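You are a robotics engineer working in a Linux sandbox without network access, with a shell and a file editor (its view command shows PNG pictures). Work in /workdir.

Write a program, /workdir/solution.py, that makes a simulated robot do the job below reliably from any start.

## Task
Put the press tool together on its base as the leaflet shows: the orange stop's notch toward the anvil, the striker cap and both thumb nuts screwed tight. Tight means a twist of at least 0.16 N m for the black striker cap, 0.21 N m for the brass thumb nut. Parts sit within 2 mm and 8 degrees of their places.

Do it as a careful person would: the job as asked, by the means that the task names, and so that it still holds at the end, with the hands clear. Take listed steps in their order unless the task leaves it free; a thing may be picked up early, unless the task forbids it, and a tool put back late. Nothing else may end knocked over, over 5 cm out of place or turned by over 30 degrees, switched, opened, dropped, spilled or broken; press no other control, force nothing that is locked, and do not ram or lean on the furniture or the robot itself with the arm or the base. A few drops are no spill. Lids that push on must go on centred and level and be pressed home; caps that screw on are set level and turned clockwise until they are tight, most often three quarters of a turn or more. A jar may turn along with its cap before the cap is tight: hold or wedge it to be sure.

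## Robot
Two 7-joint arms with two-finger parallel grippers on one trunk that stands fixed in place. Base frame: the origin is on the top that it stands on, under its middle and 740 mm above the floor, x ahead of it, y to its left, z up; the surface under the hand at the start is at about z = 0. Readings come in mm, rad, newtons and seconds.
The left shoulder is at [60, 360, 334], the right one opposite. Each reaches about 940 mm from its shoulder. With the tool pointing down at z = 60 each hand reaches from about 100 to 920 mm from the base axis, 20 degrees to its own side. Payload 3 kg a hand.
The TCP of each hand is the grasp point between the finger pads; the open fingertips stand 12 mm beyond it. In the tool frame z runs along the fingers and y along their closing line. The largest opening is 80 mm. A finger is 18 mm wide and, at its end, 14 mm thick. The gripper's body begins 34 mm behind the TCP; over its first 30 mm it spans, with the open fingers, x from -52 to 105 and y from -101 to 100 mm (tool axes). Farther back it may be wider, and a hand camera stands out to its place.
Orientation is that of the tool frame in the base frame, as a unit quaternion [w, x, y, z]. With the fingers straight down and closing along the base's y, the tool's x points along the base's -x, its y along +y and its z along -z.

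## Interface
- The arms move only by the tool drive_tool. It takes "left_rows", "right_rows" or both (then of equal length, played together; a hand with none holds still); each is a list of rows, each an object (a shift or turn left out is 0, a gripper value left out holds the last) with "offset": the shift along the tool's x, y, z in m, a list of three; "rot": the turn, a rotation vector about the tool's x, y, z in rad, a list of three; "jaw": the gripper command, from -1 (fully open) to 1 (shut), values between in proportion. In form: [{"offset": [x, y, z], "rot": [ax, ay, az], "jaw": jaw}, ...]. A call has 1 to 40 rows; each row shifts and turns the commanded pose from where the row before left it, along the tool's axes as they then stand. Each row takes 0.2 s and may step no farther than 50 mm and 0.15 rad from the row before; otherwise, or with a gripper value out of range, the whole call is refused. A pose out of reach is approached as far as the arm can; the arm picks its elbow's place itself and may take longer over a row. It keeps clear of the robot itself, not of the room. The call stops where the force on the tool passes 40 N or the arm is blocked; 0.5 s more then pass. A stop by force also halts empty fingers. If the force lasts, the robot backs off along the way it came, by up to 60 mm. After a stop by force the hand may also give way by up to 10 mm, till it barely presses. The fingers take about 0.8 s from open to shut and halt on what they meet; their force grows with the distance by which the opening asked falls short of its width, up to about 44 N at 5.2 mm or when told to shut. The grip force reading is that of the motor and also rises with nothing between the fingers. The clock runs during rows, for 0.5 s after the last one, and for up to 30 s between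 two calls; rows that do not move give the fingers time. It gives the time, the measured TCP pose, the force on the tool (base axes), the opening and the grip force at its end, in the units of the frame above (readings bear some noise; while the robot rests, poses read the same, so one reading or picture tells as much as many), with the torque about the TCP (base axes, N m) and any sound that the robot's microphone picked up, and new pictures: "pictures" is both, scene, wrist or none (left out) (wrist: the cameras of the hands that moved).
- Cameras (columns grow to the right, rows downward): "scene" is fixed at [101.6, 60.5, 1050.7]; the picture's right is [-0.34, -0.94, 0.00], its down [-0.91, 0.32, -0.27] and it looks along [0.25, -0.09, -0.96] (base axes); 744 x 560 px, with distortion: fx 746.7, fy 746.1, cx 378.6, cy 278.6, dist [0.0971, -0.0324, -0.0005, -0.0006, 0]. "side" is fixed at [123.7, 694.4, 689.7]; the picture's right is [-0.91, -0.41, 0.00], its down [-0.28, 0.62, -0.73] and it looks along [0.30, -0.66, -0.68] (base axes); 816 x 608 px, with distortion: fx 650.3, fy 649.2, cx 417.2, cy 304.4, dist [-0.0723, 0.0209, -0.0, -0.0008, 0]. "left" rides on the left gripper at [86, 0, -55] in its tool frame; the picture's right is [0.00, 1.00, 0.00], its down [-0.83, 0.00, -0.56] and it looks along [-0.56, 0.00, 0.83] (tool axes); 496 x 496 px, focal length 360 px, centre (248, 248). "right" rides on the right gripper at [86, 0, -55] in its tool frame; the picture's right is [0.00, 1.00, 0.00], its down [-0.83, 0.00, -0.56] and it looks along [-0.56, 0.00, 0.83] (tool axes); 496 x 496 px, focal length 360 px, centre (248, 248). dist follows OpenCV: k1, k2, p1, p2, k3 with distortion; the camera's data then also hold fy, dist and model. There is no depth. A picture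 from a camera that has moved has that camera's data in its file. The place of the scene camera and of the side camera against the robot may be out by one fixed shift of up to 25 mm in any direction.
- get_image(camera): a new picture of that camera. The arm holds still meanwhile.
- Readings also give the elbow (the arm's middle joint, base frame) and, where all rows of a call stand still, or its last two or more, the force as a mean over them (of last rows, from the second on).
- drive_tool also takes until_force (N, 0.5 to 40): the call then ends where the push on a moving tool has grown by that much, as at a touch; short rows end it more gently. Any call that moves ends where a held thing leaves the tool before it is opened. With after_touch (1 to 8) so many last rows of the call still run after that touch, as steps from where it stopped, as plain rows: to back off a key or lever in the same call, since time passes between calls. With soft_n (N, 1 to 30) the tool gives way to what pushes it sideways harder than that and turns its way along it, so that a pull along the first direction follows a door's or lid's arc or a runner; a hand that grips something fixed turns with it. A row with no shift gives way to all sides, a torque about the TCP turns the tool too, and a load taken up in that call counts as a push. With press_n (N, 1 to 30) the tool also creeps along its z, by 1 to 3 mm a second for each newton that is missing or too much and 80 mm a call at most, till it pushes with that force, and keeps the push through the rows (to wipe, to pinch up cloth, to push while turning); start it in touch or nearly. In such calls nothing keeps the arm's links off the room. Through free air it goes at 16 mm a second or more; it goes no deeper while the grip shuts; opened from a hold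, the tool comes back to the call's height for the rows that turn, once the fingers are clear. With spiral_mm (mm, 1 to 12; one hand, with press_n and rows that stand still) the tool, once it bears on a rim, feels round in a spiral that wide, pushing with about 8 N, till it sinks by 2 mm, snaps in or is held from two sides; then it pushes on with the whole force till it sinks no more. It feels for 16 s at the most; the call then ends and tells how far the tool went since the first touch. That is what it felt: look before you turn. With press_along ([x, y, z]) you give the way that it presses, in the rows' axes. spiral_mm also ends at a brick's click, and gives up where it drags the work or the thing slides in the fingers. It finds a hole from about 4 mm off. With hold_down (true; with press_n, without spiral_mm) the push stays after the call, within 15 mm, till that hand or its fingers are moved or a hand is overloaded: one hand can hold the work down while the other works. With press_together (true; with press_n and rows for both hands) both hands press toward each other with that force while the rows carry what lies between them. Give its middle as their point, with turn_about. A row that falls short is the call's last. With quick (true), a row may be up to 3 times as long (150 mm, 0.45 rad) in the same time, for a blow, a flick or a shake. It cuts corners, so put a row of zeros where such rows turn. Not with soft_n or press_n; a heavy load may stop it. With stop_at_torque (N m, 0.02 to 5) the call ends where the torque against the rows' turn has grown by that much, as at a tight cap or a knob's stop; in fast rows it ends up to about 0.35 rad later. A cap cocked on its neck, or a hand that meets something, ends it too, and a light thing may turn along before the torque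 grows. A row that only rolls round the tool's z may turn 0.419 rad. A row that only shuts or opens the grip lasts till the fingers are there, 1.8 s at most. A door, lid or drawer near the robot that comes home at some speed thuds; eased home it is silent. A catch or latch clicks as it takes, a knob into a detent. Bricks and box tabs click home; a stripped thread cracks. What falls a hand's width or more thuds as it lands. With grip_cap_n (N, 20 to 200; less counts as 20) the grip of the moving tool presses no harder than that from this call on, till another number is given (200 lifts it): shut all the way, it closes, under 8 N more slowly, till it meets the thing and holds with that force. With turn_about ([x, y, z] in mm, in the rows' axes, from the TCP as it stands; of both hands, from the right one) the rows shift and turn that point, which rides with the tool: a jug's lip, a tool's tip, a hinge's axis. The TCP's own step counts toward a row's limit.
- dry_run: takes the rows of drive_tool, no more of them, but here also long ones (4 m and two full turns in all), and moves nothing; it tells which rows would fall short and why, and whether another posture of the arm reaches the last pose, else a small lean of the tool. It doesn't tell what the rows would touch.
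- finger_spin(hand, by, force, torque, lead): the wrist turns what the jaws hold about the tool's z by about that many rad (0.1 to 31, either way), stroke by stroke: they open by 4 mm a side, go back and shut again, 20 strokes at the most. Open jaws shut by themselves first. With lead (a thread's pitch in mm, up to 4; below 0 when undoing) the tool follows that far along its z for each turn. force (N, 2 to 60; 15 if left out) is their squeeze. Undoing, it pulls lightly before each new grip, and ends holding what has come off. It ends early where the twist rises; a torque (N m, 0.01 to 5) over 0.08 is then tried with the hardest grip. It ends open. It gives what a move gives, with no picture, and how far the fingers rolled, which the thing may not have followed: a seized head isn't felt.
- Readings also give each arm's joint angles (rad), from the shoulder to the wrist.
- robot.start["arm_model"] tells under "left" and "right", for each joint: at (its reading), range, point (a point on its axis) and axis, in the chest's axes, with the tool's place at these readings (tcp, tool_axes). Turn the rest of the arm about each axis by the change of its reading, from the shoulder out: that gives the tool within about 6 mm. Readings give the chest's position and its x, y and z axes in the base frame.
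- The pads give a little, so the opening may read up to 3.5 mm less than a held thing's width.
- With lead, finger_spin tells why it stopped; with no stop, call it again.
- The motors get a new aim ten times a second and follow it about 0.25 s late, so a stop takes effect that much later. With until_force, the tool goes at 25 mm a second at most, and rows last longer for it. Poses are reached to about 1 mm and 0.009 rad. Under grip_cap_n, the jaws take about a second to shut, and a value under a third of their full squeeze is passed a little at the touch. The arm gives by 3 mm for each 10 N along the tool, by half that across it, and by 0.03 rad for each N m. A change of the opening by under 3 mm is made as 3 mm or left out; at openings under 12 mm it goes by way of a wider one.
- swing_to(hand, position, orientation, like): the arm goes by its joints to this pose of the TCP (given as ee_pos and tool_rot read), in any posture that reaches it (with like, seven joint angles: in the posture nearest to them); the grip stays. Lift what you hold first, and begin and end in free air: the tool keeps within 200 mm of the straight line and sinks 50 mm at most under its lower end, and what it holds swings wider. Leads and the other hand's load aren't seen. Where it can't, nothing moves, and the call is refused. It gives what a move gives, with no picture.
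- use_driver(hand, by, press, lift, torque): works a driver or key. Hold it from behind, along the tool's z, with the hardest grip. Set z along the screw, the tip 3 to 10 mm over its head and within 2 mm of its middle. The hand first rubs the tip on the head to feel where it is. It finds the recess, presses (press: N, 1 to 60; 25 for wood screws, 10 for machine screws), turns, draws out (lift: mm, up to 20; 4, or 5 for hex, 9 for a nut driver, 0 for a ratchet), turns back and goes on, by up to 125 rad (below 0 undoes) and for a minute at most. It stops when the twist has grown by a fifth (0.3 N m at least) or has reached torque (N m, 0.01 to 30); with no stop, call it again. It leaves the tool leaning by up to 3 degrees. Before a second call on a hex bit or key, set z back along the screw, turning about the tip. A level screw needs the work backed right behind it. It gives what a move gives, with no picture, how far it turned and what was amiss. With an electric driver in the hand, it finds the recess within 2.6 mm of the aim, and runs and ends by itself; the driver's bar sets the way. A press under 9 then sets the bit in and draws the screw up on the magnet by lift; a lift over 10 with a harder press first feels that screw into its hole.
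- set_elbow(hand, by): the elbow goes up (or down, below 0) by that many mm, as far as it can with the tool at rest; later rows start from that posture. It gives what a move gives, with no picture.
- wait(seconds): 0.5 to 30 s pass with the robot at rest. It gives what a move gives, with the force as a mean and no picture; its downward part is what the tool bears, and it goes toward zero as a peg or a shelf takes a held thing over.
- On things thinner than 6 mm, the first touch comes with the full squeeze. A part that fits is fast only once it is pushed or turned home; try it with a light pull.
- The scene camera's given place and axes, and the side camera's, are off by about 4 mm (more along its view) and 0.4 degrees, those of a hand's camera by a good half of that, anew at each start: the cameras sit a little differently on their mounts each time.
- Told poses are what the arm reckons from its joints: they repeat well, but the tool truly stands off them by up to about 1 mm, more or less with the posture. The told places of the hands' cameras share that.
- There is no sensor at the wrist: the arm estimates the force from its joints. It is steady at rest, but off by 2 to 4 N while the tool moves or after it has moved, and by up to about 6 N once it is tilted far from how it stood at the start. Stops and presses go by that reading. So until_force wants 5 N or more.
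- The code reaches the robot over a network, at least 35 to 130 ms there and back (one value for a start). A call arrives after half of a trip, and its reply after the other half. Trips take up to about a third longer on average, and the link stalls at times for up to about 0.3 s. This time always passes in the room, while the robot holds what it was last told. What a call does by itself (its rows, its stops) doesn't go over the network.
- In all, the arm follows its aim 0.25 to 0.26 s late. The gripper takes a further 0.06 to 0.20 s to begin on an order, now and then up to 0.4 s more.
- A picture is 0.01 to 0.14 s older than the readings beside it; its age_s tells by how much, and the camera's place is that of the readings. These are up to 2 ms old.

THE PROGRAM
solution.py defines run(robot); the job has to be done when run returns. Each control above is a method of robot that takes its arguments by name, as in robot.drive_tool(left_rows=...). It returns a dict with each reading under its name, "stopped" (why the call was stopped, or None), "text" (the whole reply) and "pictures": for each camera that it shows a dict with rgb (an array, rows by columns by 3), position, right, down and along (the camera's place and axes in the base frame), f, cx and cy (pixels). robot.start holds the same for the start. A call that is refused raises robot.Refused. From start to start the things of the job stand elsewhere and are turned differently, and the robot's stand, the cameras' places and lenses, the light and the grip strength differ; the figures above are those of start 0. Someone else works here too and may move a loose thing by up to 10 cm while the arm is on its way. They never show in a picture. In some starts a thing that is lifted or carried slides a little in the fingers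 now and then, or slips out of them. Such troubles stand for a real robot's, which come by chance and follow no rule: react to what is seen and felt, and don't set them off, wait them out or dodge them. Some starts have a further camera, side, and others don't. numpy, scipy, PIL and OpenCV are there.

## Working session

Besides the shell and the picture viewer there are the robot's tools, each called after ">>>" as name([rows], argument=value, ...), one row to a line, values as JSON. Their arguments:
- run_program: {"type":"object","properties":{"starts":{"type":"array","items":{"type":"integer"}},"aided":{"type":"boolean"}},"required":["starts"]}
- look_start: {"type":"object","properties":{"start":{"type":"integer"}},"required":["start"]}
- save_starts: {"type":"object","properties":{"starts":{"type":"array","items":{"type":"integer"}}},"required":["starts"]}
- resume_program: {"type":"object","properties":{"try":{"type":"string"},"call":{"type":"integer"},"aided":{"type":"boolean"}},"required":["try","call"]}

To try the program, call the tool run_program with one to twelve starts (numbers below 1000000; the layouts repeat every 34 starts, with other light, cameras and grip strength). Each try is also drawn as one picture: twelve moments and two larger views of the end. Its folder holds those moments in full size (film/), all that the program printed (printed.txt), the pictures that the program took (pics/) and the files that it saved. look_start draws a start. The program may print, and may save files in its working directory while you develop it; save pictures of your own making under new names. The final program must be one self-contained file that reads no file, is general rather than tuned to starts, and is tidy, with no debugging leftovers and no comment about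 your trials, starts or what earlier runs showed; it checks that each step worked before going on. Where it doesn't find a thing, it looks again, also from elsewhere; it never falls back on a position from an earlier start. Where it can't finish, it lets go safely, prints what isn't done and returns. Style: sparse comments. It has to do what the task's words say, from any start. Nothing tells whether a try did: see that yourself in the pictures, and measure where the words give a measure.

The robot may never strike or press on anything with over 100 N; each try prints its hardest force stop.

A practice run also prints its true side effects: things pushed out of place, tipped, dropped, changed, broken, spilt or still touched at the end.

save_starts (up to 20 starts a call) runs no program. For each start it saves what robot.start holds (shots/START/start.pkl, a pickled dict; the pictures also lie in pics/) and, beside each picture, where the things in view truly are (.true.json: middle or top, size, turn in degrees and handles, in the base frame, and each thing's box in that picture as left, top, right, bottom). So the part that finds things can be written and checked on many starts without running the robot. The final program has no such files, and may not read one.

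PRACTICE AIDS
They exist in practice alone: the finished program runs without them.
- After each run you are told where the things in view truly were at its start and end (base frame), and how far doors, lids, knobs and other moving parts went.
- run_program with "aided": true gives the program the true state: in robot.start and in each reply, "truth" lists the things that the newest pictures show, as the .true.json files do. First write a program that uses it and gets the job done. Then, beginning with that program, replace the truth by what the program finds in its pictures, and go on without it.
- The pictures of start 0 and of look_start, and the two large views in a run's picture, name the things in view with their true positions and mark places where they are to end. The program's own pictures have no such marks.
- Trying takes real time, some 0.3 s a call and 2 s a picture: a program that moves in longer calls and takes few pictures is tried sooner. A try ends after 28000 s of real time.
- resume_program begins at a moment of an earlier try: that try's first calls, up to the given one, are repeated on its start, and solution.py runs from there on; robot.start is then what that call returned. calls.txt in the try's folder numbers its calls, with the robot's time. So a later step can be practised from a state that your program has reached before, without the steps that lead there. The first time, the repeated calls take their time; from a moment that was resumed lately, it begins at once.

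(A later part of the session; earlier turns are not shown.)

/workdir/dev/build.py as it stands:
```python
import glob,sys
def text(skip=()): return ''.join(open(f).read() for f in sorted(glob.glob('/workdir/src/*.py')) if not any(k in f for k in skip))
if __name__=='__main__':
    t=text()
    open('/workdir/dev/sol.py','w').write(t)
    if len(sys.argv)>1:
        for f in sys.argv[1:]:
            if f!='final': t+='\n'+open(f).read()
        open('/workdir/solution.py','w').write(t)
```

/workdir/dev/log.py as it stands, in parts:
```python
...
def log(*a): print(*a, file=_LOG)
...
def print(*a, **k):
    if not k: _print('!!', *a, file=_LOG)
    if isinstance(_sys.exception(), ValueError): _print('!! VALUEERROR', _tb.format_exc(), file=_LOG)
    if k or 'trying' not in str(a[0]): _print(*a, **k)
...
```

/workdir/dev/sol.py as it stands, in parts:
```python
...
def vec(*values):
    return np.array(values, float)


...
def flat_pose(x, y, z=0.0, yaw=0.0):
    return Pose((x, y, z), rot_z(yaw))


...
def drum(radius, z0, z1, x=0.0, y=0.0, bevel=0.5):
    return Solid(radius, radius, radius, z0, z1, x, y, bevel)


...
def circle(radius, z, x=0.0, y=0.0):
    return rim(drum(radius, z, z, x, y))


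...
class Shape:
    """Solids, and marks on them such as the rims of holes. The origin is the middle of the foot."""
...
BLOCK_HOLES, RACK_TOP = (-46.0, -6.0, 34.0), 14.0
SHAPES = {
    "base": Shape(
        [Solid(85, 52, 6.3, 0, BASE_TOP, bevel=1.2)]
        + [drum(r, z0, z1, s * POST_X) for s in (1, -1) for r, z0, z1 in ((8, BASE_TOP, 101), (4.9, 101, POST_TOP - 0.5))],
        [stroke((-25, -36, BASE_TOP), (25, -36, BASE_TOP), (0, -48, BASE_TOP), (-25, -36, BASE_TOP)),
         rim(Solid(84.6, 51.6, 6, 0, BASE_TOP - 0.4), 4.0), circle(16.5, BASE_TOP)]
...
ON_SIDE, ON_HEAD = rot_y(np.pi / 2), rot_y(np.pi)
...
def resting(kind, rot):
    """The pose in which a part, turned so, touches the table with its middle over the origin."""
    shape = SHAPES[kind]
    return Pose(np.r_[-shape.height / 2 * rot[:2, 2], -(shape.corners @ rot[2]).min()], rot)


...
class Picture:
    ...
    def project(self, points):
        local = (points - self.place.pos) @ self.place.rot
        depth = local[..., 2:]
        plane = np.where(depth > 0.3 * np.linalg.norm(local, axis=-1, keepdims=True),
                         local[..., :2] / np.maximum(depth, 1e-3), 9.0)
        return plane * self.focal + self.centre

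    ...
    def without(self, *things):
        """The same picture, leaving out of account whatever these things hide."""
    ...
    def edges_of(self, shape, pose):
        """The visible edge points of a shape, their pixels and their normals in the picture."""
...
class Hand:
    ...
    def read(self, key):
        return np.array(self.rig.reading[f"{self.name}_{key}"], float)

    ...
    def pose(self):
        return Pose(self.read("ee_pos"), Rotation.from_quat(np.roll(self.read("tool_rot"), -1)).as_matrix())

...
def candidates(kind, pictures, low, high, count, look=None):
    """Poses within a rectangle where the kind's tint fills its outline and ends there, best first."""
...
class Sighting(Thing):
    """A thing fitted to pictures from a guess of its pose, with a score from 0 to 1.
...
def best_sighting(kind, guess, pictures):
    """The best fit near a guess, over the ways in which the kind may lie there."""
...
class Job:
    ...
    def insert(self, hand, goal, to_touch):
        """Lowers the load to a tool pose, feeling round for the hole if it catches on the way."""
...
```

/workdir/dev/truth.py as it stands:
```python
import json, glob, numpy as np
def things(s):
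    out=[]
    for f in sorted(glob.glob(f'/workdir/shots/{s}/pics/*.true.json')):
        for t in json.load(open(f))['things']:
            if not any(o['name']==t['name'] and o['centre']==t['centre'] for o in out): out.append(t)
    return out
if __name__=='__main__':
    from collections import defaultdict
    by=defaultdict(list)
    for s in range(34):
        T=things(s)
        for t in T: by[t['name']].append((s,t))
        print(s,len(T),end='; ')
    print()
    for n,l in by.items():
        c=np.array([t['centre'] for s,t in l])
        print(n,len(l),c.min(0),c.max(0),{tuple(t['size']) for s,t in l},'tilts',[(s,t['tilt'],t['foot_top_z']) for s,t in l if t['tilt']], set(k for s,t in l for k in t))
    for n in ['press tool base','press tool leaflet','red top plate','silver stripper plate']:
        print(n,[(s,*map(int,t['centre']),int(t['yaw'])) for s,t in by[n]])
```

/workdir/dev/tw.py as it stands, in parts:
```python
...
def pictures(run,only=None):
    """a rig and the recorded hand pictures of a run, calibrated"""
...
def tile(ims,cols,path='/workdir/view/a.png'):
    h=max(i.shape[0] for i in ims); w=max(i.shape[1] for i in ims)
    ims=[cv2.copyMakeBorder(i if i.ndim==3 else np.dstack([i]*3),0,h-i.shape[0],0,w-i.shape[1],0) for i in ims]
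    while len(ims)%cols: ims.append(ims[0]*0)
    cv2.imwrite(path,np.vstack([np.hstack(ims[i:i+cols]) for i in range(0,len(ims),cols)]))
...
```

View /workdir/view/a.png

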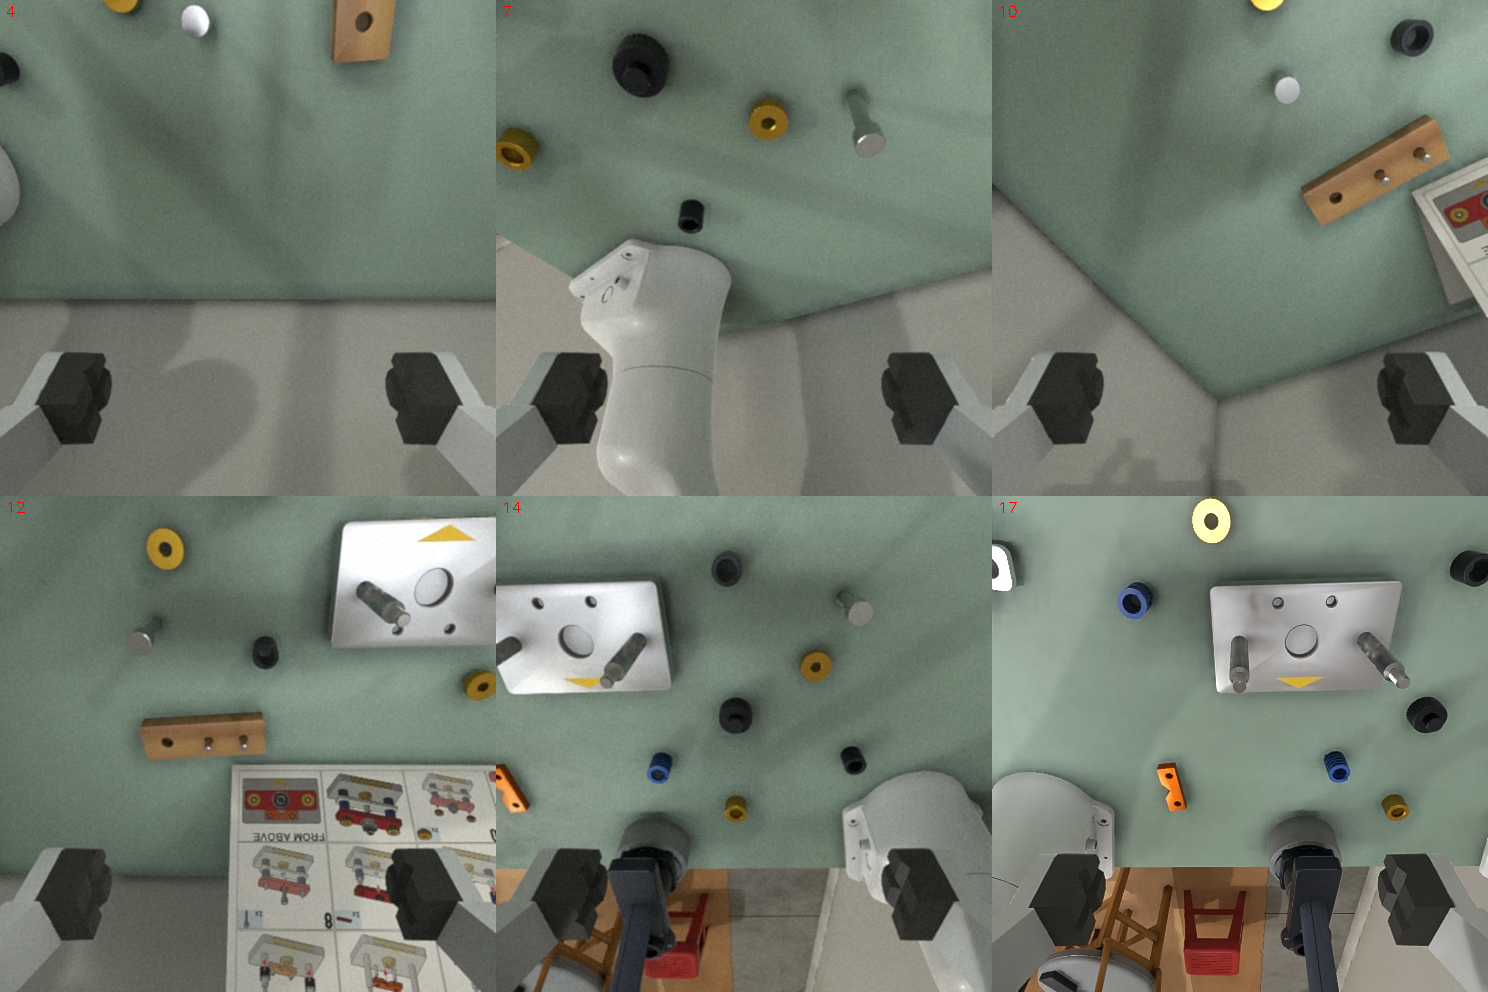

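```bash
cd /workdir && python3 dev/build.py && cat > /tmp/t1.py <<'E'
import sys; sys.path.insert(0,'/workdir/dev')
from tw import *
rig,pics=pictures('024_start71',[4,7,10,12,14])
b=max((best_sighting('block',c,pics) for c in candidates('block',pics,(400,-260),(540,-100),2)),key=lambda t:t.score)
print(b.pose.pos,b.pose.yaw,b.score)
for turn in (0,np.pi):
    s=Sighting('block',b.pose@flat_pose(0,0,0,turn),pics); print('turn',turn,s.score,s.fit.share)
    for x in BLOCK_HOLES:
        t=Sighting('dowel',s.pose@flat_pose(x,0,6),[p.without(s) for p in pics],3.0); print(x,t.middle,t.tinted,t.crowded,t.fit.share,t.fit.count,t.cover)
E
python3 /tmp/t1.py; grep -l "missing {'dowel'" runs/0[12]*/log.txt | head -20; grep -h "<dowel.*tilt 0 s" runs/02[0-2]*/log.txt | grep '^     ' | cut -c1-120 | head -70
```

```text
[ 470.97 -182.29    0.  ] -1.4992319018297324 0.81170634729515
turn 0 0.8117063495592245 0.8117063495592245
-46.0 [ 466.58 -136.27   23.  ] 0.7424783711986882 0.3514075239303947 0.7452924118850323 92 1.3529411764705883
-6.0 [ 469.1  -175.86   23.  ] 0.7357578192438398 0.3520138734553493 0.720289092456858 92 1.3529411764705883
34.0 [ 479.93 -214.41   23.  ] 0.0 0.2644432943981731 0.10113451481217456 116 1.7058823529411764
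turn 3.141592653589793 0.687205811178122 0.687205811178122
-46.0 [ 478.27 -224.99   23.  ] 0.0 0.31141182685386337 0.0981013002377453 134 2.392857142857143
-6.0 [ 476.05 -183.65   23.  ] 0.0 0.2861688131033772 0.23588671040144338 94 1.3823529411764706
34.0 [ 473.1 -143.    23. ] 0.0 0.30938949785108844 0.27183517880165653 92 1.3529411764705883
runs/012_start8/log.txt
runs/023_start75/log.txt
runs/023_start83/log.txt
runs/024_start71/log.txtgrep: runs/02[0-2]*/log.txt: No such file or directory
```

```bash
cd /workdir && cat dev/crops.py; grep -h "^DROP anvil" runs/023*/log.txt runs/024*/log.txt | cut -c1-250; sed -n '/#98 /,/#117 /p' runs/024_start71/log.txt | grep -E "pic|inspect" | cut -c1-200
```

```text
import sys,re,glob,pickle,cv2,numpy as np,ast
rows=[]
for s in (75,83):
    for l in open(f'/workdir/runs/023_start{s}/log.txt'):
        if l.startswith('DROP') and 'calls' in l:
            t=ast.literal_eval(l[l.index('{'):l.rindex('}')+1]); a,b=map(int,l.split('calls')[1].split())
            if t['tilt']<10: continue
            ims=[]
            for f in sorted(glob.glob(f'/workdir/runs/023_start{s}/rec/*')):
                n=int(f.split('/')[-1][:4])
                if a<n<=b:
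                    c,p,r,T=pickle.load(open(f,'rb')); im=cv2.imdecode(p['rgb'],1)[:,:,::-1]
                    d=np.array(t['centre'])-p['position']; R=np.c_[p['right'],p['down'],p['along']]; v=d@R; u=v[:2]/v[2]*p['f']+(p['cx'],p['cy'])
                    ims.append(cv2.resize(cv2.getRectSubPix(np.ascontiguousarray(im),(100,100),tuple(u)),None,fx=2,fy=2,interpolation=cv2.INTER_CUBIC))
            while len(ims)<3: ims.append(np.zeros((200,200,3),np.uint8))
            rows.append(np.hstack(ims[:3]))
while len(rows)%2: rows.append(rows[0]*0)
cv2.imwrite('/workdir/view/a.png',np.vstack([np.hstack(rows[i:i+2]) for i in range(0,len(rows),2)]))
DROP anvil foot 104 tilt 0.0 -> {'name': 'brass anvil', 'centre': [280.0, -88.0, 15.0], 'size': [30.0, 30.0, 22.0], 'yaw': -28.0, 'tilt': 90, 'foot_top_z': [-5.0, 35.0]} moved 91 calls 421 427
DROP anvil [200.1 -65.   84.2]
DROP anvil [ 325.1 -334.5   83.6]
DROP anvil [ 475.1 -410.    68.4]
DROP anvil [ 274.8 -159.5  103.5]
  #105 pic right
  #109 pic left
  #113 pic right
  #116 pic left
< inspect <anvil [ 340.5 -323.1   11. ] tilt 180 s0.78 sh0.78 n92 t0.95 c0.00 err [-0.5 -0.1  0. ] true tilt 0> [<anvil [ 340.5 -323.1   11. ] tilt 180 s0.96 sh0.96 n180 t0.96 c0.00 err [-0.5 -0.1  0.
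< direct_pick -> None 3.9s
< direct_pick -> None 2.1s
< direct_pick -> [leg(left 3.1 gap 52) grip(30 1.7 askew 0.0 lie 1) leg(left 3.2 gap 38)] 0.4s
> pick <anvil [ 340.5 -323.1   11. ] tilt 180 s0.78 sh0.78 n92 t0.95 c0.00 err [-0.5 -0.1  0. ] true tilt 0> leg(right 0.7 gap 52) grip(30 1.7 askew 0.0 lie 2) leg(right 1.4 gap 44)
```

```bash
cd /workdir && cat > /tmp/t2.py <<'E'
import sys; sys.path.insert(0,'/workdir/dev')
from tw import *
rig,pics=pictures('024_start71',[109,113,116])
ims=[]
c=vec(340.5,-323.1,11)
for p in pics:
    u=p.project(c); ims.append(cv2.resize(cv2.getRectSubPix(np.ascontiguousarray(p.rgb[:,:,::-1]),(70,70),tuple(u)),None,fx=6,fy=6,interpolation=cv2.INTER_CUBIC))
for rot in (np.eye(3),ON_HEAD):
    s=Sighting('anvil',flat_pose(c[0],c[1])@resting('anvil',rot),pics,3.0); print(s.score,s.fit.share,s.fit.count,s.merit)
    for p in pics:
        u=p.project(c); im=cv2.resize(cv2.getRectSubPix(np.ascontiguousarray(p.rgb[:,:,::-1]),(70,70),tuple(u)),None,fx=6,fy=6,interpolation=cv2.INTER_CUBIC)
        for q in (p.edges_of(s.shape,s.pose)[1]-u+34.5+.5)*6-.5: cv2.circle(im,tuple(int(round(v)) for v in q),1,(0,0,255),-1)
        ims.append(im)
tile(ims[:6],3)
E
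python3 /tmp/t2.py
```

```text
0.8043478260869565 0.8043478260869565 276 11.984512690278251
0.9555555555555556 0.9555555555555556 180 12.5319936242216
```

View /workdir/view/a.png

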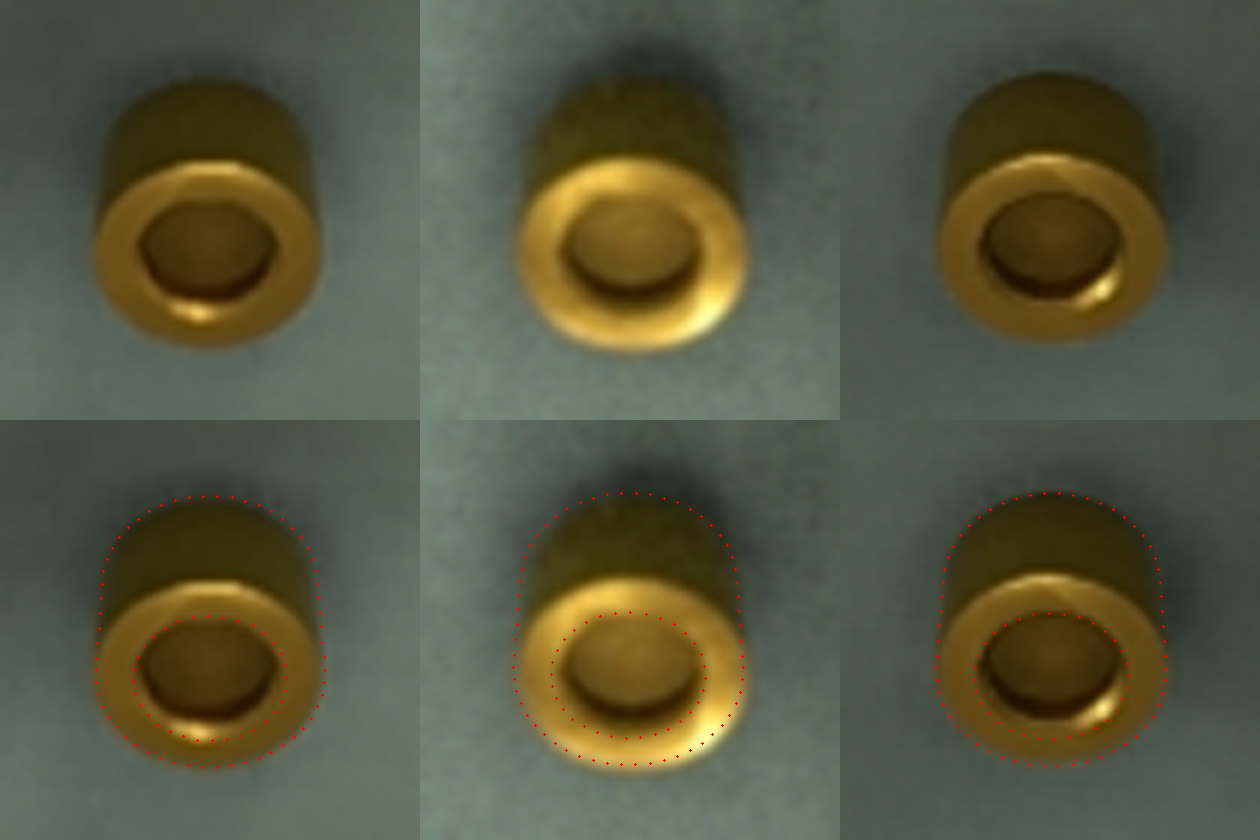

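```bash
cd /workdir && ls runs | tr '\n' ' ' | cut -c1-1500; cat > /tmp/t3.py <<'E'
import sys; sys.path.insert(0,'/workdir/dev')
from tw import *
import sol,re
cv2.setNumThreads(1)
cases=[]
for run in ['024_start71','024_start68','024_start77','024_start92','023_start75','023_start83']:
    L=open(f'/workdir/runs/{run}/log.txt').read().split('\n'); ns=[]
    for i,l in enumerate(L):
        if l.startswith('< find_part') and '<anvil' in l and 'true tilt 0' in l:
            m=[re.match(r'  #(\d+) pic',x) for x in L[i-3:i]]; ns+=[int(x.group(1)) for x in m if x][-1:]
    if run=='024_start71': ns+=[109,113,116]
    rig,pics=pictures(run,ns)
    for p in pics:
        t=[t for t in p.truth if t.kind=='anvil']
        if t: cases.append((p,t[0]))
print(len(cases))
for r,z in [(10,22),(9.5,22),(9.5,21.3),(9,21),(9,22),(9,20.3),(8.5,20.5),(8.5,21.5),(9.3,20.8)]:
    sol.SHAPES['anvil']=Shape([drum(14.9,0,22,bevel=.8)],[circle(r,z)])
    # marks inside the solid are hidden by it: test with the hiding switched off for marks
    S=[Sighting('anvil',t.pose,[p],3.0) for p,t in cases]
    print(r,z,np.round([s.fit.share for s in S],2),np.mean([s.fit.share for s in S]).round(3),np.mean([s.fit.count for s in S]).round(0),np.mean([np.linalg.norm(s.middle-t.middle) for s,(p,t) in zip(S,cases)]).round(2))
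E
python3 /tmp/t3.py
```

```text
003_start4 004_start4 005_start4 006_start5 007_start0 007_start4 008_start2 009_start0 009_start3 009_start9 010_start9 011_start34 011_start35 011_start36 011_start37 011_start38 011_start39 011_start40 011_start41 011_start42 011_start43 011_start44 011_start45 012_start0 012_start1 012_start3 012_start4 012_start8 012_start9 013_start2 014_start2 015_start68 015_start70 015_start72 015_start75 015_start76 015_start81 015_start82 015_start83 015_start89 015_start90 015_start91 015_start99 016_start2 017_start90 018_start90 019_start90 020_start90 021_start75 022_start75 023_start75 023_start83 024_start68 024_start71 024_start77 024_start92 
25
10 22 [0.88 0.76 0.88 0.79 0.89 0.92 0.9  0.94 0.76 0.99 0.89 0.83 0.9  0.77 0.83 0.57 0.96 0.89 0.99 0.69 0.76 0.78 0.77 0.95 0.89] 0.847 94.0 0.89
9.5 22 [0.86 0.79 0.89 0.93 0.9  0.96 0.97 0.93 0.77 0.93 0.87 0.87 0.88 0.85 0.86 0.67 0.91 0.76 0.99 0.72 0.92 0.95 0.97 0.89 0.88] 0.877 90.0 0.91
9.5 21.3 [0.89 0.79 0.86 0.95 0.88 0.89 0.89 0.88 0.73 1.   0.89 0.86 0.9  0.82 0.86 0.67 0.88 0.69 0.83 0.58 0.92 0.93 0.82 0.9  0.81] 0.845 90.0 0.9
9 21 [1.   0.84 1.   1.   1.   0.98 1.   1.   0.77 1.   1.   0.98 1.   0.95 1.   0.66 1.   0.86 1.   0.69 0.97 0.98 1.   1.   1.  ] 0.947 62.0 0.88
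9 22 [0.76 0.73 0.82 0.91 0.82 0.8  0.8  0.8  0.67 0.81 0.76 0.81 0.75 0.79 0.79 0.6  0.75 0.58 0.78 0.7  0.83 0.86 0.79 0.78 0.76] 0.769 90.0 0.89
9 20.3 [1.   0.84 1.   1.   1.   0.98 1.   1.   0.77 1.   1.   0.98 1.   0.95 1.   0.66 1.   0.86 1.   0.69 0.97 0.98 1.   1.   1.  ] 0.947 62.0 0.88
8.5 20.5 [1.   0.84 1.   1.   1.   0.98 1.   1.   0.77 1.   1.   0.98 1.   0.95 1.   0.66 1.   0.86 1.   0.69 0.97 0.98 1.   1.   1.  ] 0.947 62.0 0.88
8.5 21.5 [0.79 0.58 0.83 0.86 0.82 0.78 0.77 0.84 0.55 0.74 0.75 0.74 0.71 0.69 0.76 0.5  0.79 0.68 0.78 0.57 0.79 0.71 0.71 0.76 0.74] 0.729 90.0 0.89
9.3 20.8 [1.   0.84 1.   1.   1.   0.98 1.   1.   0.77 1.   1.   0.98 1.   0.95 1.   0.66 1.   0.86 1.   0.69 0.97 0.98 1.   1.   1.  ] 0.947 62.0 0.88
```

```bash
cd /workdir && grep -n -E "blocked|DROP|!!|GONE" runs/024_start77/log.txt | cut -c1-230 | head -50
```

```text
74:DROP anvil [ 475.1 -410.    68.4]
75:!! dropped on purpose; trying again
232:DROP stop [ 475.8 -409.9   93.6]
233:!! dropped on purpose; trying again
236:  #153 t271.6 drive r [ 474.8 -408.6  135.6] F [1.1 0.7 0.9] Tz -0.24 gap 0.0 20.6 {'until_force': 20} the arm was blocked (forearm on something outside); the comm 
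237:  #154 t272.6 drive r [ 474.5 -407.9  137. ] F [ 0.8  1.2 -0.7] Tz -0.29 gap 0.0 20.1 {'until_force': 20} the arm was blocked (forearm on something outside); the comm 
240:  #156 t275.0 swing r [ 475.  -408.3  137.2] F [ 0.   1.4 -0.1] Tz -0.33 gap 80.0 0.0  the arm was blocked (forearm on something outside); the comm 
241:!! the right arm was stopped on its way: stopped (right hand): the arm was blocked (forearm on something outside); the commanded pose is now the measured one; trying again
244:  #158 t277.5 drive r [ 475.  -406.8  139.2] F [0.9 0.5 0.2] Tz -0.23 gap 80.0 0.1 {'until_force': 20} the arm was blocked (forearm on something outside); the comm 
245:  #159 t278.3 drive r [ 474.9 -405.1  140.4] F [0.  0.  0.6] Tz -0.19 gap 80.0 0.0 {'until_force': 20} the arm was blocked; the commanded pose is now the measured  
247:  #160 t280.2 swing r [ 475.9 -404.9  141.2] F [-0.3 -0.4  0. ] Tz -0.18 gap 80.0 0.1  the arm was blocked (forearm on something outside); the comm 
248:!! the right arm was stopped on its way: stopped (right hand): the arm was blocked (forearm on something outside); the commanded pose is now the measured one; trying again
251:  #162 t282.9 drive r [ 475.3 -404.7  146.4] F [-0.3  0.9  0.5] Tz -0.24 gap 80.0 0.0 {'until_force': 20} the arm was blocked (forearm on something outside); the comm 
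252:  #163 t283.7 drive r [ 475.4 -402.9  147.6] F [ 0.2  1.2 -1.3] Tz -0.28 gap 80.0 0.1 {'until_force': 20} the arm was blocked (forearm on something outside); the comm 
324:DROP collar [ 475.  -410.3   71.2]
325:!! dropped on purpose; trying again
401:DROP collar [ 475.  -410.2   70.4]
402:!! dropped on purpose; trying again
517:!! the spring is not in the fingers; trying again
563:DROP spring [200.5  90.   76.8]
564:!! dropped on purpose; trying again
640:DROP spring [ 475.6 -410.    76.7]
641:!! dropped on purpose; trying again
754:DROP punch [200.3  90.5 116.7]
755:!! dropped on purpose; trying again
809:!! no hand can take the punch; trying again
827:!! no hand can take the punch; trying again
900:DROP cap [ 474.8 -409.4   61.8]
901:!! dropped on purpose; trying again
1104:!! the cap is not in the fingers; trying again
1162:!! the cap did not go in; trying again
1180:!! the cap did not go in; trying again
1379:DROP nut [ 450.3 -385.2   63. ]
1380:!! dropped on purpose; trying again
1559:DROP nut [199.9 115.   98.5]
1560:!! dropped on purpose; trying again
1694:!! the nut did not go in; trying again
1819:!! The press tool is together.
```

```bash
cd /workdir && sed -n '224,262p' runs/024_start77/log.txt | cut -c1-230; grep -E "leaflet|clutter|inventory" runs/024_start77/log.txt | head -5 | cut -c1-200; ls runs/024_start77 runs/024_start77/film | head -30; sed -n 148,156p runs/024_start77/calls.txt | cut -c1-400
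```

```text
  #144 t255.8 swing r [ 475.2 -409.5   74. ] F [-1.3  0.2 -1.1] Tz 0.09 gap 71.2 26.0   
  #145 t258.4 swing r [ 421.8 -386.2   69.7] F [-1.5 -0.3 -1.3] Tz -0.12 gap 71.2 26.2   
  #146 t260.2 swing r [ 409.7 -341.3   88.3] F [-0.9 -0.4  1.1] Tz -0.06 gap 71.2 25.8   
  #147 t261.9 swing r [ 442.2 -331.7  119. ] F [-2.   0.4 -0.9] Tz -0.15 gap 71.2 26.1   
  #148 t263.7 swing r [ 474.  -392.1  145.3] F [ 0.9  1.8 -0.4] Tz -0.41 gap 71.2 25.7   
  #149 t265.2 swing r [ 475.8 -409.9   93.6] F [ 0.2  0.9 -1. ] Tz -0.21 gap 71.2 25.9   
  #150 t266.2 drive r [ 475.8 -409.9   93.7] F [ 0.3  0.9 -0.4] Tz -0.23 gap 80.0 0.1   
  #151 t267.5 drive r [ 475.8 -409.9   93.6] F [ 0.2  0.7 -0.5] Tz -0.2 gap 0.0 21.0   
DROP stop [ 475.8 -409.9   93.6]
!! dropped on purpose; trying again
> recover seat:stop
  #152 t269.1 wait r [ 475.8 -409.9   93.6] F [ 0.1  1.  -0.5] Tz -0.22 gap 0.0 20.1 {'seconds': 1.0}  
  #153 t271.6 drive r [ 474.8 -408.6  135.6] F [1.1 0.7 0.9] Tz -0.24 gap 0.0 20.6 {'until_force': 20} the arm was blocked (forearm on something outside); the comm 
  #154 t272.6 drive r [ 474.5 -407.9  137. ] F [ 0.8  1.2 -0.7] Tz -0.29 gap 0.0 20.1 {'until_force': 20} the arm was blocked (forearm on something outside); the comm 
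  #155 t273.9 drive r [ 474.2 -407.9  136.7] F [ 0.8  1.  -0.8] Tz -0.28 gap 80.0 0.0   
> find_lost stop
  #156 t275.0 swing r [ 475.  -408.3  137.2] F [ 0.   1.4 -0.1] Tz -0.33 gap 80.0 0.0  the arm was blocked (forearm on something outside); the comm 
!! the right arm was stopped on its way: stopped (right hand): the arm was blocked (forearm on something outside); the commanded pose is now the measured one; trying again
> recover seat:stop
  #157 t276.6 wait r [ 475.1 -408.3  137.3] F [-0.2  1.2 -0.1] Tz -0.33 gap 80.0 0.0 {'seconds': 1.0}  
  #158 t277.5 drive r [ 475.  -406.8  139.2] F [0.9 0.5 0.2] Tz -0.23 gap 80.0 0.1 {'until_force': 20} the arm was blocked (forearm on something outside); the comm 
  #159 t278.3 drive r [ 474.9 -405.1  140.4] F [0.  0.  0.6] Tz -0.19 gap 80.0 0.0 {'until_force': 20} the arm was blocked; the commanded pose is now the measured  
> find_lost stop
  #160 t280.2 swing r [ 475.9 -404.9  141.2] F [-0.3 -0.4  0. ] Tz -0.18 gap 80.0 0.1  the arm was blocked (forearm on something outside); the comm 
!! the right arm was stopped on its way: stopped (right hand): the arm was blocked (forearm on something outside); the commanded pose is now the measured one; trying again
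> recover seat:stop
  #161 t281.8 wait r [ 475.9 -405.1  141.2] F [-0.2 -0.3  0. ] Tz -0.17 gap 80.0 0.1 {'seconds': 1.0}  
  #162 t282.9 drive r [ 475.3 -404.7  146.4] F [-0.3  0.9  0.5] Tz -0.24 gap 80.0 0.0 {'until_force': 20} the arm was blocked (forearm on something outside); the comm 
  #163 t283.7 drive r [ 475.4 -402.9  147.6] F [ 0.2  1.2 -1.3] Tz -0.28 gap 80.0 0.1 {'until_force': 20} the arm was blocked (forearm on something outside); the comm 
> find_lost stop
  #164 t286.4 swing r [483.5  75.4 396.2] F [ 0.5  2.6 -1.7] Tz 0.08 gap 80.0 0.0   
  #165 t290.2 swing r [ 326.8 -361.   921.6] F [-2.1  0.2 -0.3] Tz -0.17 gap 80.0 0.0   
  #166 t293.5 swing l [ 407.  -289.3  276.3] F [ 1.6 -1.8  1.1] Tz 0.02 gap 16.4 0.0   
  #167 pic left
> search []
< inventory {'stop': 1} missing {} -640.0 745.0 1.0s
     <stop [ 426.8 -412.4    6. ] tilt 0 s0.96 sh0.96 n137 t0.94 c0.00 err [-0.2 -1.4  0. ] true tilt 0>
  #168 t298.2 swing l [529.3 359.7 625.7] F [-0.5  1.5  0.2] Tz -0.06 gap 16.4 0.1   
  #169 t301.8 swing r [ 426.3 -489.6  242.3] F [-1.9  1.6  0.8] Tz -0.01 gap 80.0 0.1   
< inventory  missing {'leaflet': 1} -640.0 745.0 16.9s
     <leaflet [523.5 -18.4   0. ] tilt 62 s0.88 sh0.88 n208 t0.95 c0.36 >
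< clutter [([650.0, 600.0], [119.0, 55.0]), ([322.0, 495.0], [94.0, 74.0])]
< inventory {'anvil': 1} missing {} -640.0 745.0 0.1s
< inventory {'stop': 1} missing {} -640.0 745.0 1.0s
runs/024_start77:
calls.txt
film
film.png
log.txt
pics
printed.txt
rec
solution.py

runs/024_start77/film:
00_0s.png
01_70s.png
02_124s.png
03_207s.png
04_324s.png
05_501s.png
06_687s.png
07_908s.png
08_1121s.png
09_1381s.png
10_1700s.png
11_2057s.png
148 263.7 s swing_to
149 265.2 s swing_to
150 266.2 s drive_tool
151 267.5 s drive_tool
152 269.1 s wait
153 271.6 s drive_tool
154 272.6 s drive_tool
155 273.9 s drive_tool
156 275.0 s swing_to
```

```bash
cd /workdir && sed -n '754,900p' runs/024_start77/log.txt | grep -v -E "^  #[0-9]+ t" | cut -c1-330
```

```text
DROP punch [200.3  90.5 116.7]
!! dropped on purpose; trying again
> recover seat:punch
> find_lost punch
  #500 pic left
> search []
< inventory {'punch': 1} missing {'punch': 1} -640.0 745.0 0.2s
  #502 pic left
  #504 pic left
  #506 pic left
< inspect <punch [266.1 -18.5   8.4] tilt 86 s0.69 sh0.69 n148 t0.55 c0.01 err [-0.9  0.5 -0.6] true tilt 86> [<punch [266.1 -18.5   8.4] tilt 86 s0.60 sh0.60 n460 t0.58 c0.01 err [-0.9  0.5 -0.6] true tilt 86>] kept 7.5s
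< direct_pick -> [leg(right 2.3 gap 42) grip(20 1.7 askew 0.0 lie 1) leg(right 2.1 gap 28)] 0.9s
> pick <punch [266.1 -18.5   8.4] tilt 86 s0.69 sh0.69 n148 t0.55 c0.01 err [-0.9  0.5 -0.6] true tilt 86> leg(right 2.3 gap 42) grip(20 1.7 askew 0.0 lie 1) leg(right 2.1 gap 28)
  #511 pic right
< find_part -> True <punch [265.2 -19.3   8.4] tilt 86 s0.43 sh0.66 n111 t0.33 c0.01 err [-1.8 -0.3 -0.6] true tilt 86> 0.1s
  #514 pic right
< find_part -> False <punch [269.5 -15.5   8.4] tilt 86 s0.22 sh0.66 n79 t0.28 c0.15 err [ 2.5  3.5 -0.6] true tilt 86> 0.1s
> find_near [282.6 -47.8   5.8]
  #518 pic right
> search []
< inventory {'punch': 1} missing {'punch': 1} -640.0 745.0 0.2s
< inspect <punch [  75.8 -639.3    8.4] tilt 86 s0.38 sh0.38 n114 t0.83 c0.46 err [-191.2 -620.3   -0.6] true tilt 86> [] kept 0.1s
< direct_pick -> None 0.1s
> set_aside <punch [  75.8 -639.3    8.4] tilt 86 s0.38 sh0.38 n114 t0.83 c0.46 err [-191.2 -620.3   -0.6] true tilt 86>
> find_near [ 106.7 -652.     5.8]
> search []
< inventory {'punch': 1} missing {'punch': 1} -640.0 745.0 0.0s
  #520 pic right
> search []
< inventory {'punch': 1} missing {'punch': 1} -640.0 745.0 0.1s
< NO ROUTE [-1.13, -0.66, 0.66, 2.9, 0.14, 0.93, 1.92] [-2.52, -0.32, -0.03, 2.87, 0.02, 0.89, -3.08] [[292.0, -545.0, 222.0], [-173.0, -524.0, 162.0]] arm [40.  33.6] hand [3.8 9.6] 1.3s
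< NO ROUTE [-0.0, -0.35, 0.0, 1.75, -0.0, 1.5, -0.0] [-2.5, 1.41, 1.33, 0.97, -1.03, 1.32, -1.09] [[528.0, 360.0, 626.0], [-173.0, -395.0, 162.0]] arm [40.  29.2] hand [40. 40.] 1.9s
< NO ROUTE [-0.0, -0.35, 0.0, 1.75, -0.0, 1.5, -0.0] [-2.61, 0.97, 0.96, 1.58, -0.73, 0.8, -0.46] [[528.0, 360.0, 626.0], [-126.0, -348.0, 162.0]] arm [40.  34.2] hand [40.  19.7] 2.2s
< NO ROUTE [-0.01, -0.35, 0.0, 1.75, 0.0, 1.5, -0.0] [-2.65, -0.38, -0.18, 2.93, 0.04, 0.87, -2.84] [[529.0, -361.0, 626.0], [-190.0, -459.0, 162.0]] arm [40. 40.] hand [40. 40.] 0.6s
< NO ROUTE [-0.0, -0.35, 0.0, 1.75, -0.0, 1.5, -0.0] [-2.61, 0.97, 0.96, 1.58, -0.73, 0.8, -0.46] [[528.0, 360.0, 626.0], [-126.0, -348.0, 162.0]] arm [40.  34.2] hand [40.  19.7] 2.1s
< NO ROUTE [-0.01, -0.35, 0.0, 1.75, 0.0, 1.5, -0.0] [-2.65, -0.38, -0.18, 2.93, 0.04, 0.87, -2.84] [[529.0, -361.0, 626.0], [-190.0, -459.0, 162.0]] arm [40. 40.] hand [40. 40.] 0.6s
< inspect <punch [ -61.7 -459.5    8.4] tilt 86 s0.68 sh0.72 n103 t0.99 c0.61 err [-328.7 -440.5   -0.6] true tilt 86> [] kept 9.0s
!! no hand can take the punch; trying again
> recover seat:punch
< direct_pick -> None 0.2s
> set_aside <punch [ -61.7 -459.5    8.4] tilt 86 s0.68 sh0.72 n103 t0.99 c0.61 err [-328.7 -440.5   -0.6] true tilt 86>
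> find_near [ -66.  -492.6    5.8]
< NO ROUTE [-0.01, -0.35, 0.0, 1.75, 0.0, 1.5, 0.0] [-2.39, -0.3, -0.39, 2.78, 0.0, 0.92, -2.75] [[528.0, -361.0, 626.0], [-226.0, -493.0, 179.0]] arm [40. 40.] hand [40. 40.] 0.8s
< NO ROUTE [-0.0, -0.35, 0.0, 1.75, -0.0, 1.5, -0.0] [-2.6, 0.96, 0.94, 1.52, -0.67, 0.84, -0.52] [[529.0, 360.0, 625.0], [-146.0, -354.0, 179.0]] arm [40.  36.2] hand [40.  34.9] 2.5s
> search []
< inventory {'punch': 1} missing {'punch': 1} -640.0 745.0 0.0s
< NO ROUTE [-0.01, -0.35, 0.0, 1.75, 0.0, 1.5, 0.0] [-2.61, -0.23, -0.2, 2.59, 0.06, 1.06, -2.84] [[528.0, -361.0, 626.0], [-280.0, -493.0, 222.0]] arm [40. 40.] hand [40. 40.] 0.7s
< NO ROUTE [-0.0, -0.35, 0.0, 1.75, -0.0, 1.5, -0.0] [0.36, -0.82, -2.12, 1.68, -0.59, 0.84, -0.58] [[529.0, 360.0, 625.0], [-173.0, -307.0, 222.0]] arm [40. 40.] hand [40. 40.] 1.8s
> search []
< inventory {'punch': 1} missing {'punch': 1} -640.0 745.0 0.0s
< NO ROUTE [-0.01, -0.35, 0.0, 1.75, 0.0, 1.5, 0.0] [-2.57, -0.49, -0.6, 2.77, -0.12, 1.05, -2.48] [[528.0, -361.0, 626.0], [-252.0, -386.0, 222.0]] arm [40. 40.] hand [40. 40.] 0.4s
< NO ROUTE [-0.0, -0.35, 0.0, 1.75, -0.0, 1.5, -0.0] [0.36, -0.82, -2.12, 1.68, -0.59, 0.84, -0.58] [[529.0, 360.0, 625.0], [-173.0, -307.0, 222.0]] arm [40. 40.] hand [40. 40.] 2.3s
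> search []
< inventory {'punch': 1} missing {'punch': 1} -640.0 745.0 0.0s
!! no hand can take the punch; trying again
> recover seat:punch
> find_lost punch
  #525 pic right
> search []
< inventory {'punch': 1} missing {'punch': 1} -640.0 745.0 0.2s
  #528 pic left
  #530 pic left
  #533 pic right
< inspect <punch [265.6 -20.3   8.4] tilt 86 s0.52 sh0.55 n154 t0.56 c0.12 err [-1.4 -1.3 -0.6] true tilt 86> [<punch [265.6 -20.3   8.4] tilt 86 s0.57 sh0.57 n398 t0.59 c0.02 err [-1.4 -1.3 -0.6] true tilt 86>] kept 7.4s
< direct_pick -> [leg(right 2.6 gap 42) grip(20 2.3 askew 0.0 lie 1) leg(right 2.1 gap 28)] 0.9s
> pick <punch [265.6 -20.3   8.4] tilt 86 s0.52 sh0.55 n154 t0.56 c0.12 err [-1.4 -1.3 -0.6] true tilt 86> leg(right 2.6 gap 42) grip(20 2.3 askew 0.0 lie 1) leg(right 2.1 gap 28)
  #537 pic right
< find_part -> True <punch [264.  -20.7   8.4] tilt 86 s0.46 sh0.46 n162 t0.52 c0.00 err [-3.  -1.7 -0.6] true tilt 86> 0.1s
  #540 pic right
< find_part -> True <punch [265.7 -20.2   8.4] tilt 86 s0.44 sh0.44 n164 t0.63 c0.00 err [-1.3 -1.2 -0.6] true tilt 86> 0.1s
> deliver right seat:punch
  #548 pic right
< HELD punch true-grasp [ 0.   0.5 -0.1] tilt 0 seen-true [-0.7 -0.5  0.7] tilt 2 sh 0.68
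< find_load -> True 0.0s
< find_base -> True <base [357.3  26.6  60.8] tilt 0 s0.18 sh0.79 n67 t0.65 c0.10 err [-0.7  0.6 -0.2] true tilt 0> 0.1s
  #550 pic right
< HELD punch true-grasp [-1.   0.8 -0.3] tilt 2 seen-true [ 0.3 -0.8  0.9] tilt 0 sh 0.65
< find_load -> True 0.0s
< insert -> True 0.0s
  #554 pic right
< find_base -> True <base [357.4  26.9  60.8] tilt 0 s0.21 sh0.88 n70 t0.54 c0.03 err [-0.6  0.9 -0.2] true tilt 0> 0.1s
< height_over_seat -> 0.01 <punch [357.4  26.7  85. ] tilt 0 s0.47 sh0.66 n61 t1.00 c0.30 err [-0.6 -0.3 -1. ] true tilt 0> <punch [357.4  26.8  85.1] tilt 0 s0.47 sh0.66 n61 t1.00 c0.30 err [-0.6 -0.2 -0.9] true tilt 0> 0.1s
< measure -> 0.01 0.2s
< direct_pick -> [leg(right 1.2 gap 60) grip(38 0.0 askew 0.0 lie 0) leg(right 0.6 gap 46)] 0.2s
> pick <cap [465.2 -31.9  16. ] tilt 0 s0.75 sh0.75 n212 t0.84 c0.00 err [-1.8 -0.9  0. ] true tilt 0> leg(right 1.2 gap 60) grip(38 0.0 askew 0.0 lie 0) leg(right 0.6 gap 46)
  #558 pic right
< find_part -> True <cap [465.5 -32.3  16. ] tilt 0 s0.49 sh0.49 n103 t0.94 c0.01 err [-1.5 -1.3  0. ] true tilt 0> 0.1s
  #561 pic right
< find_part -> True <cap [464.8 -33.   16. ] tilt 0 s0.35 sh0.35 n102 t0.90 c0.15 err [-2.2 -2.   0. ] true tilt 0> 0.1s
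DROP cap [ 474.8 -409.4   61.8]
```

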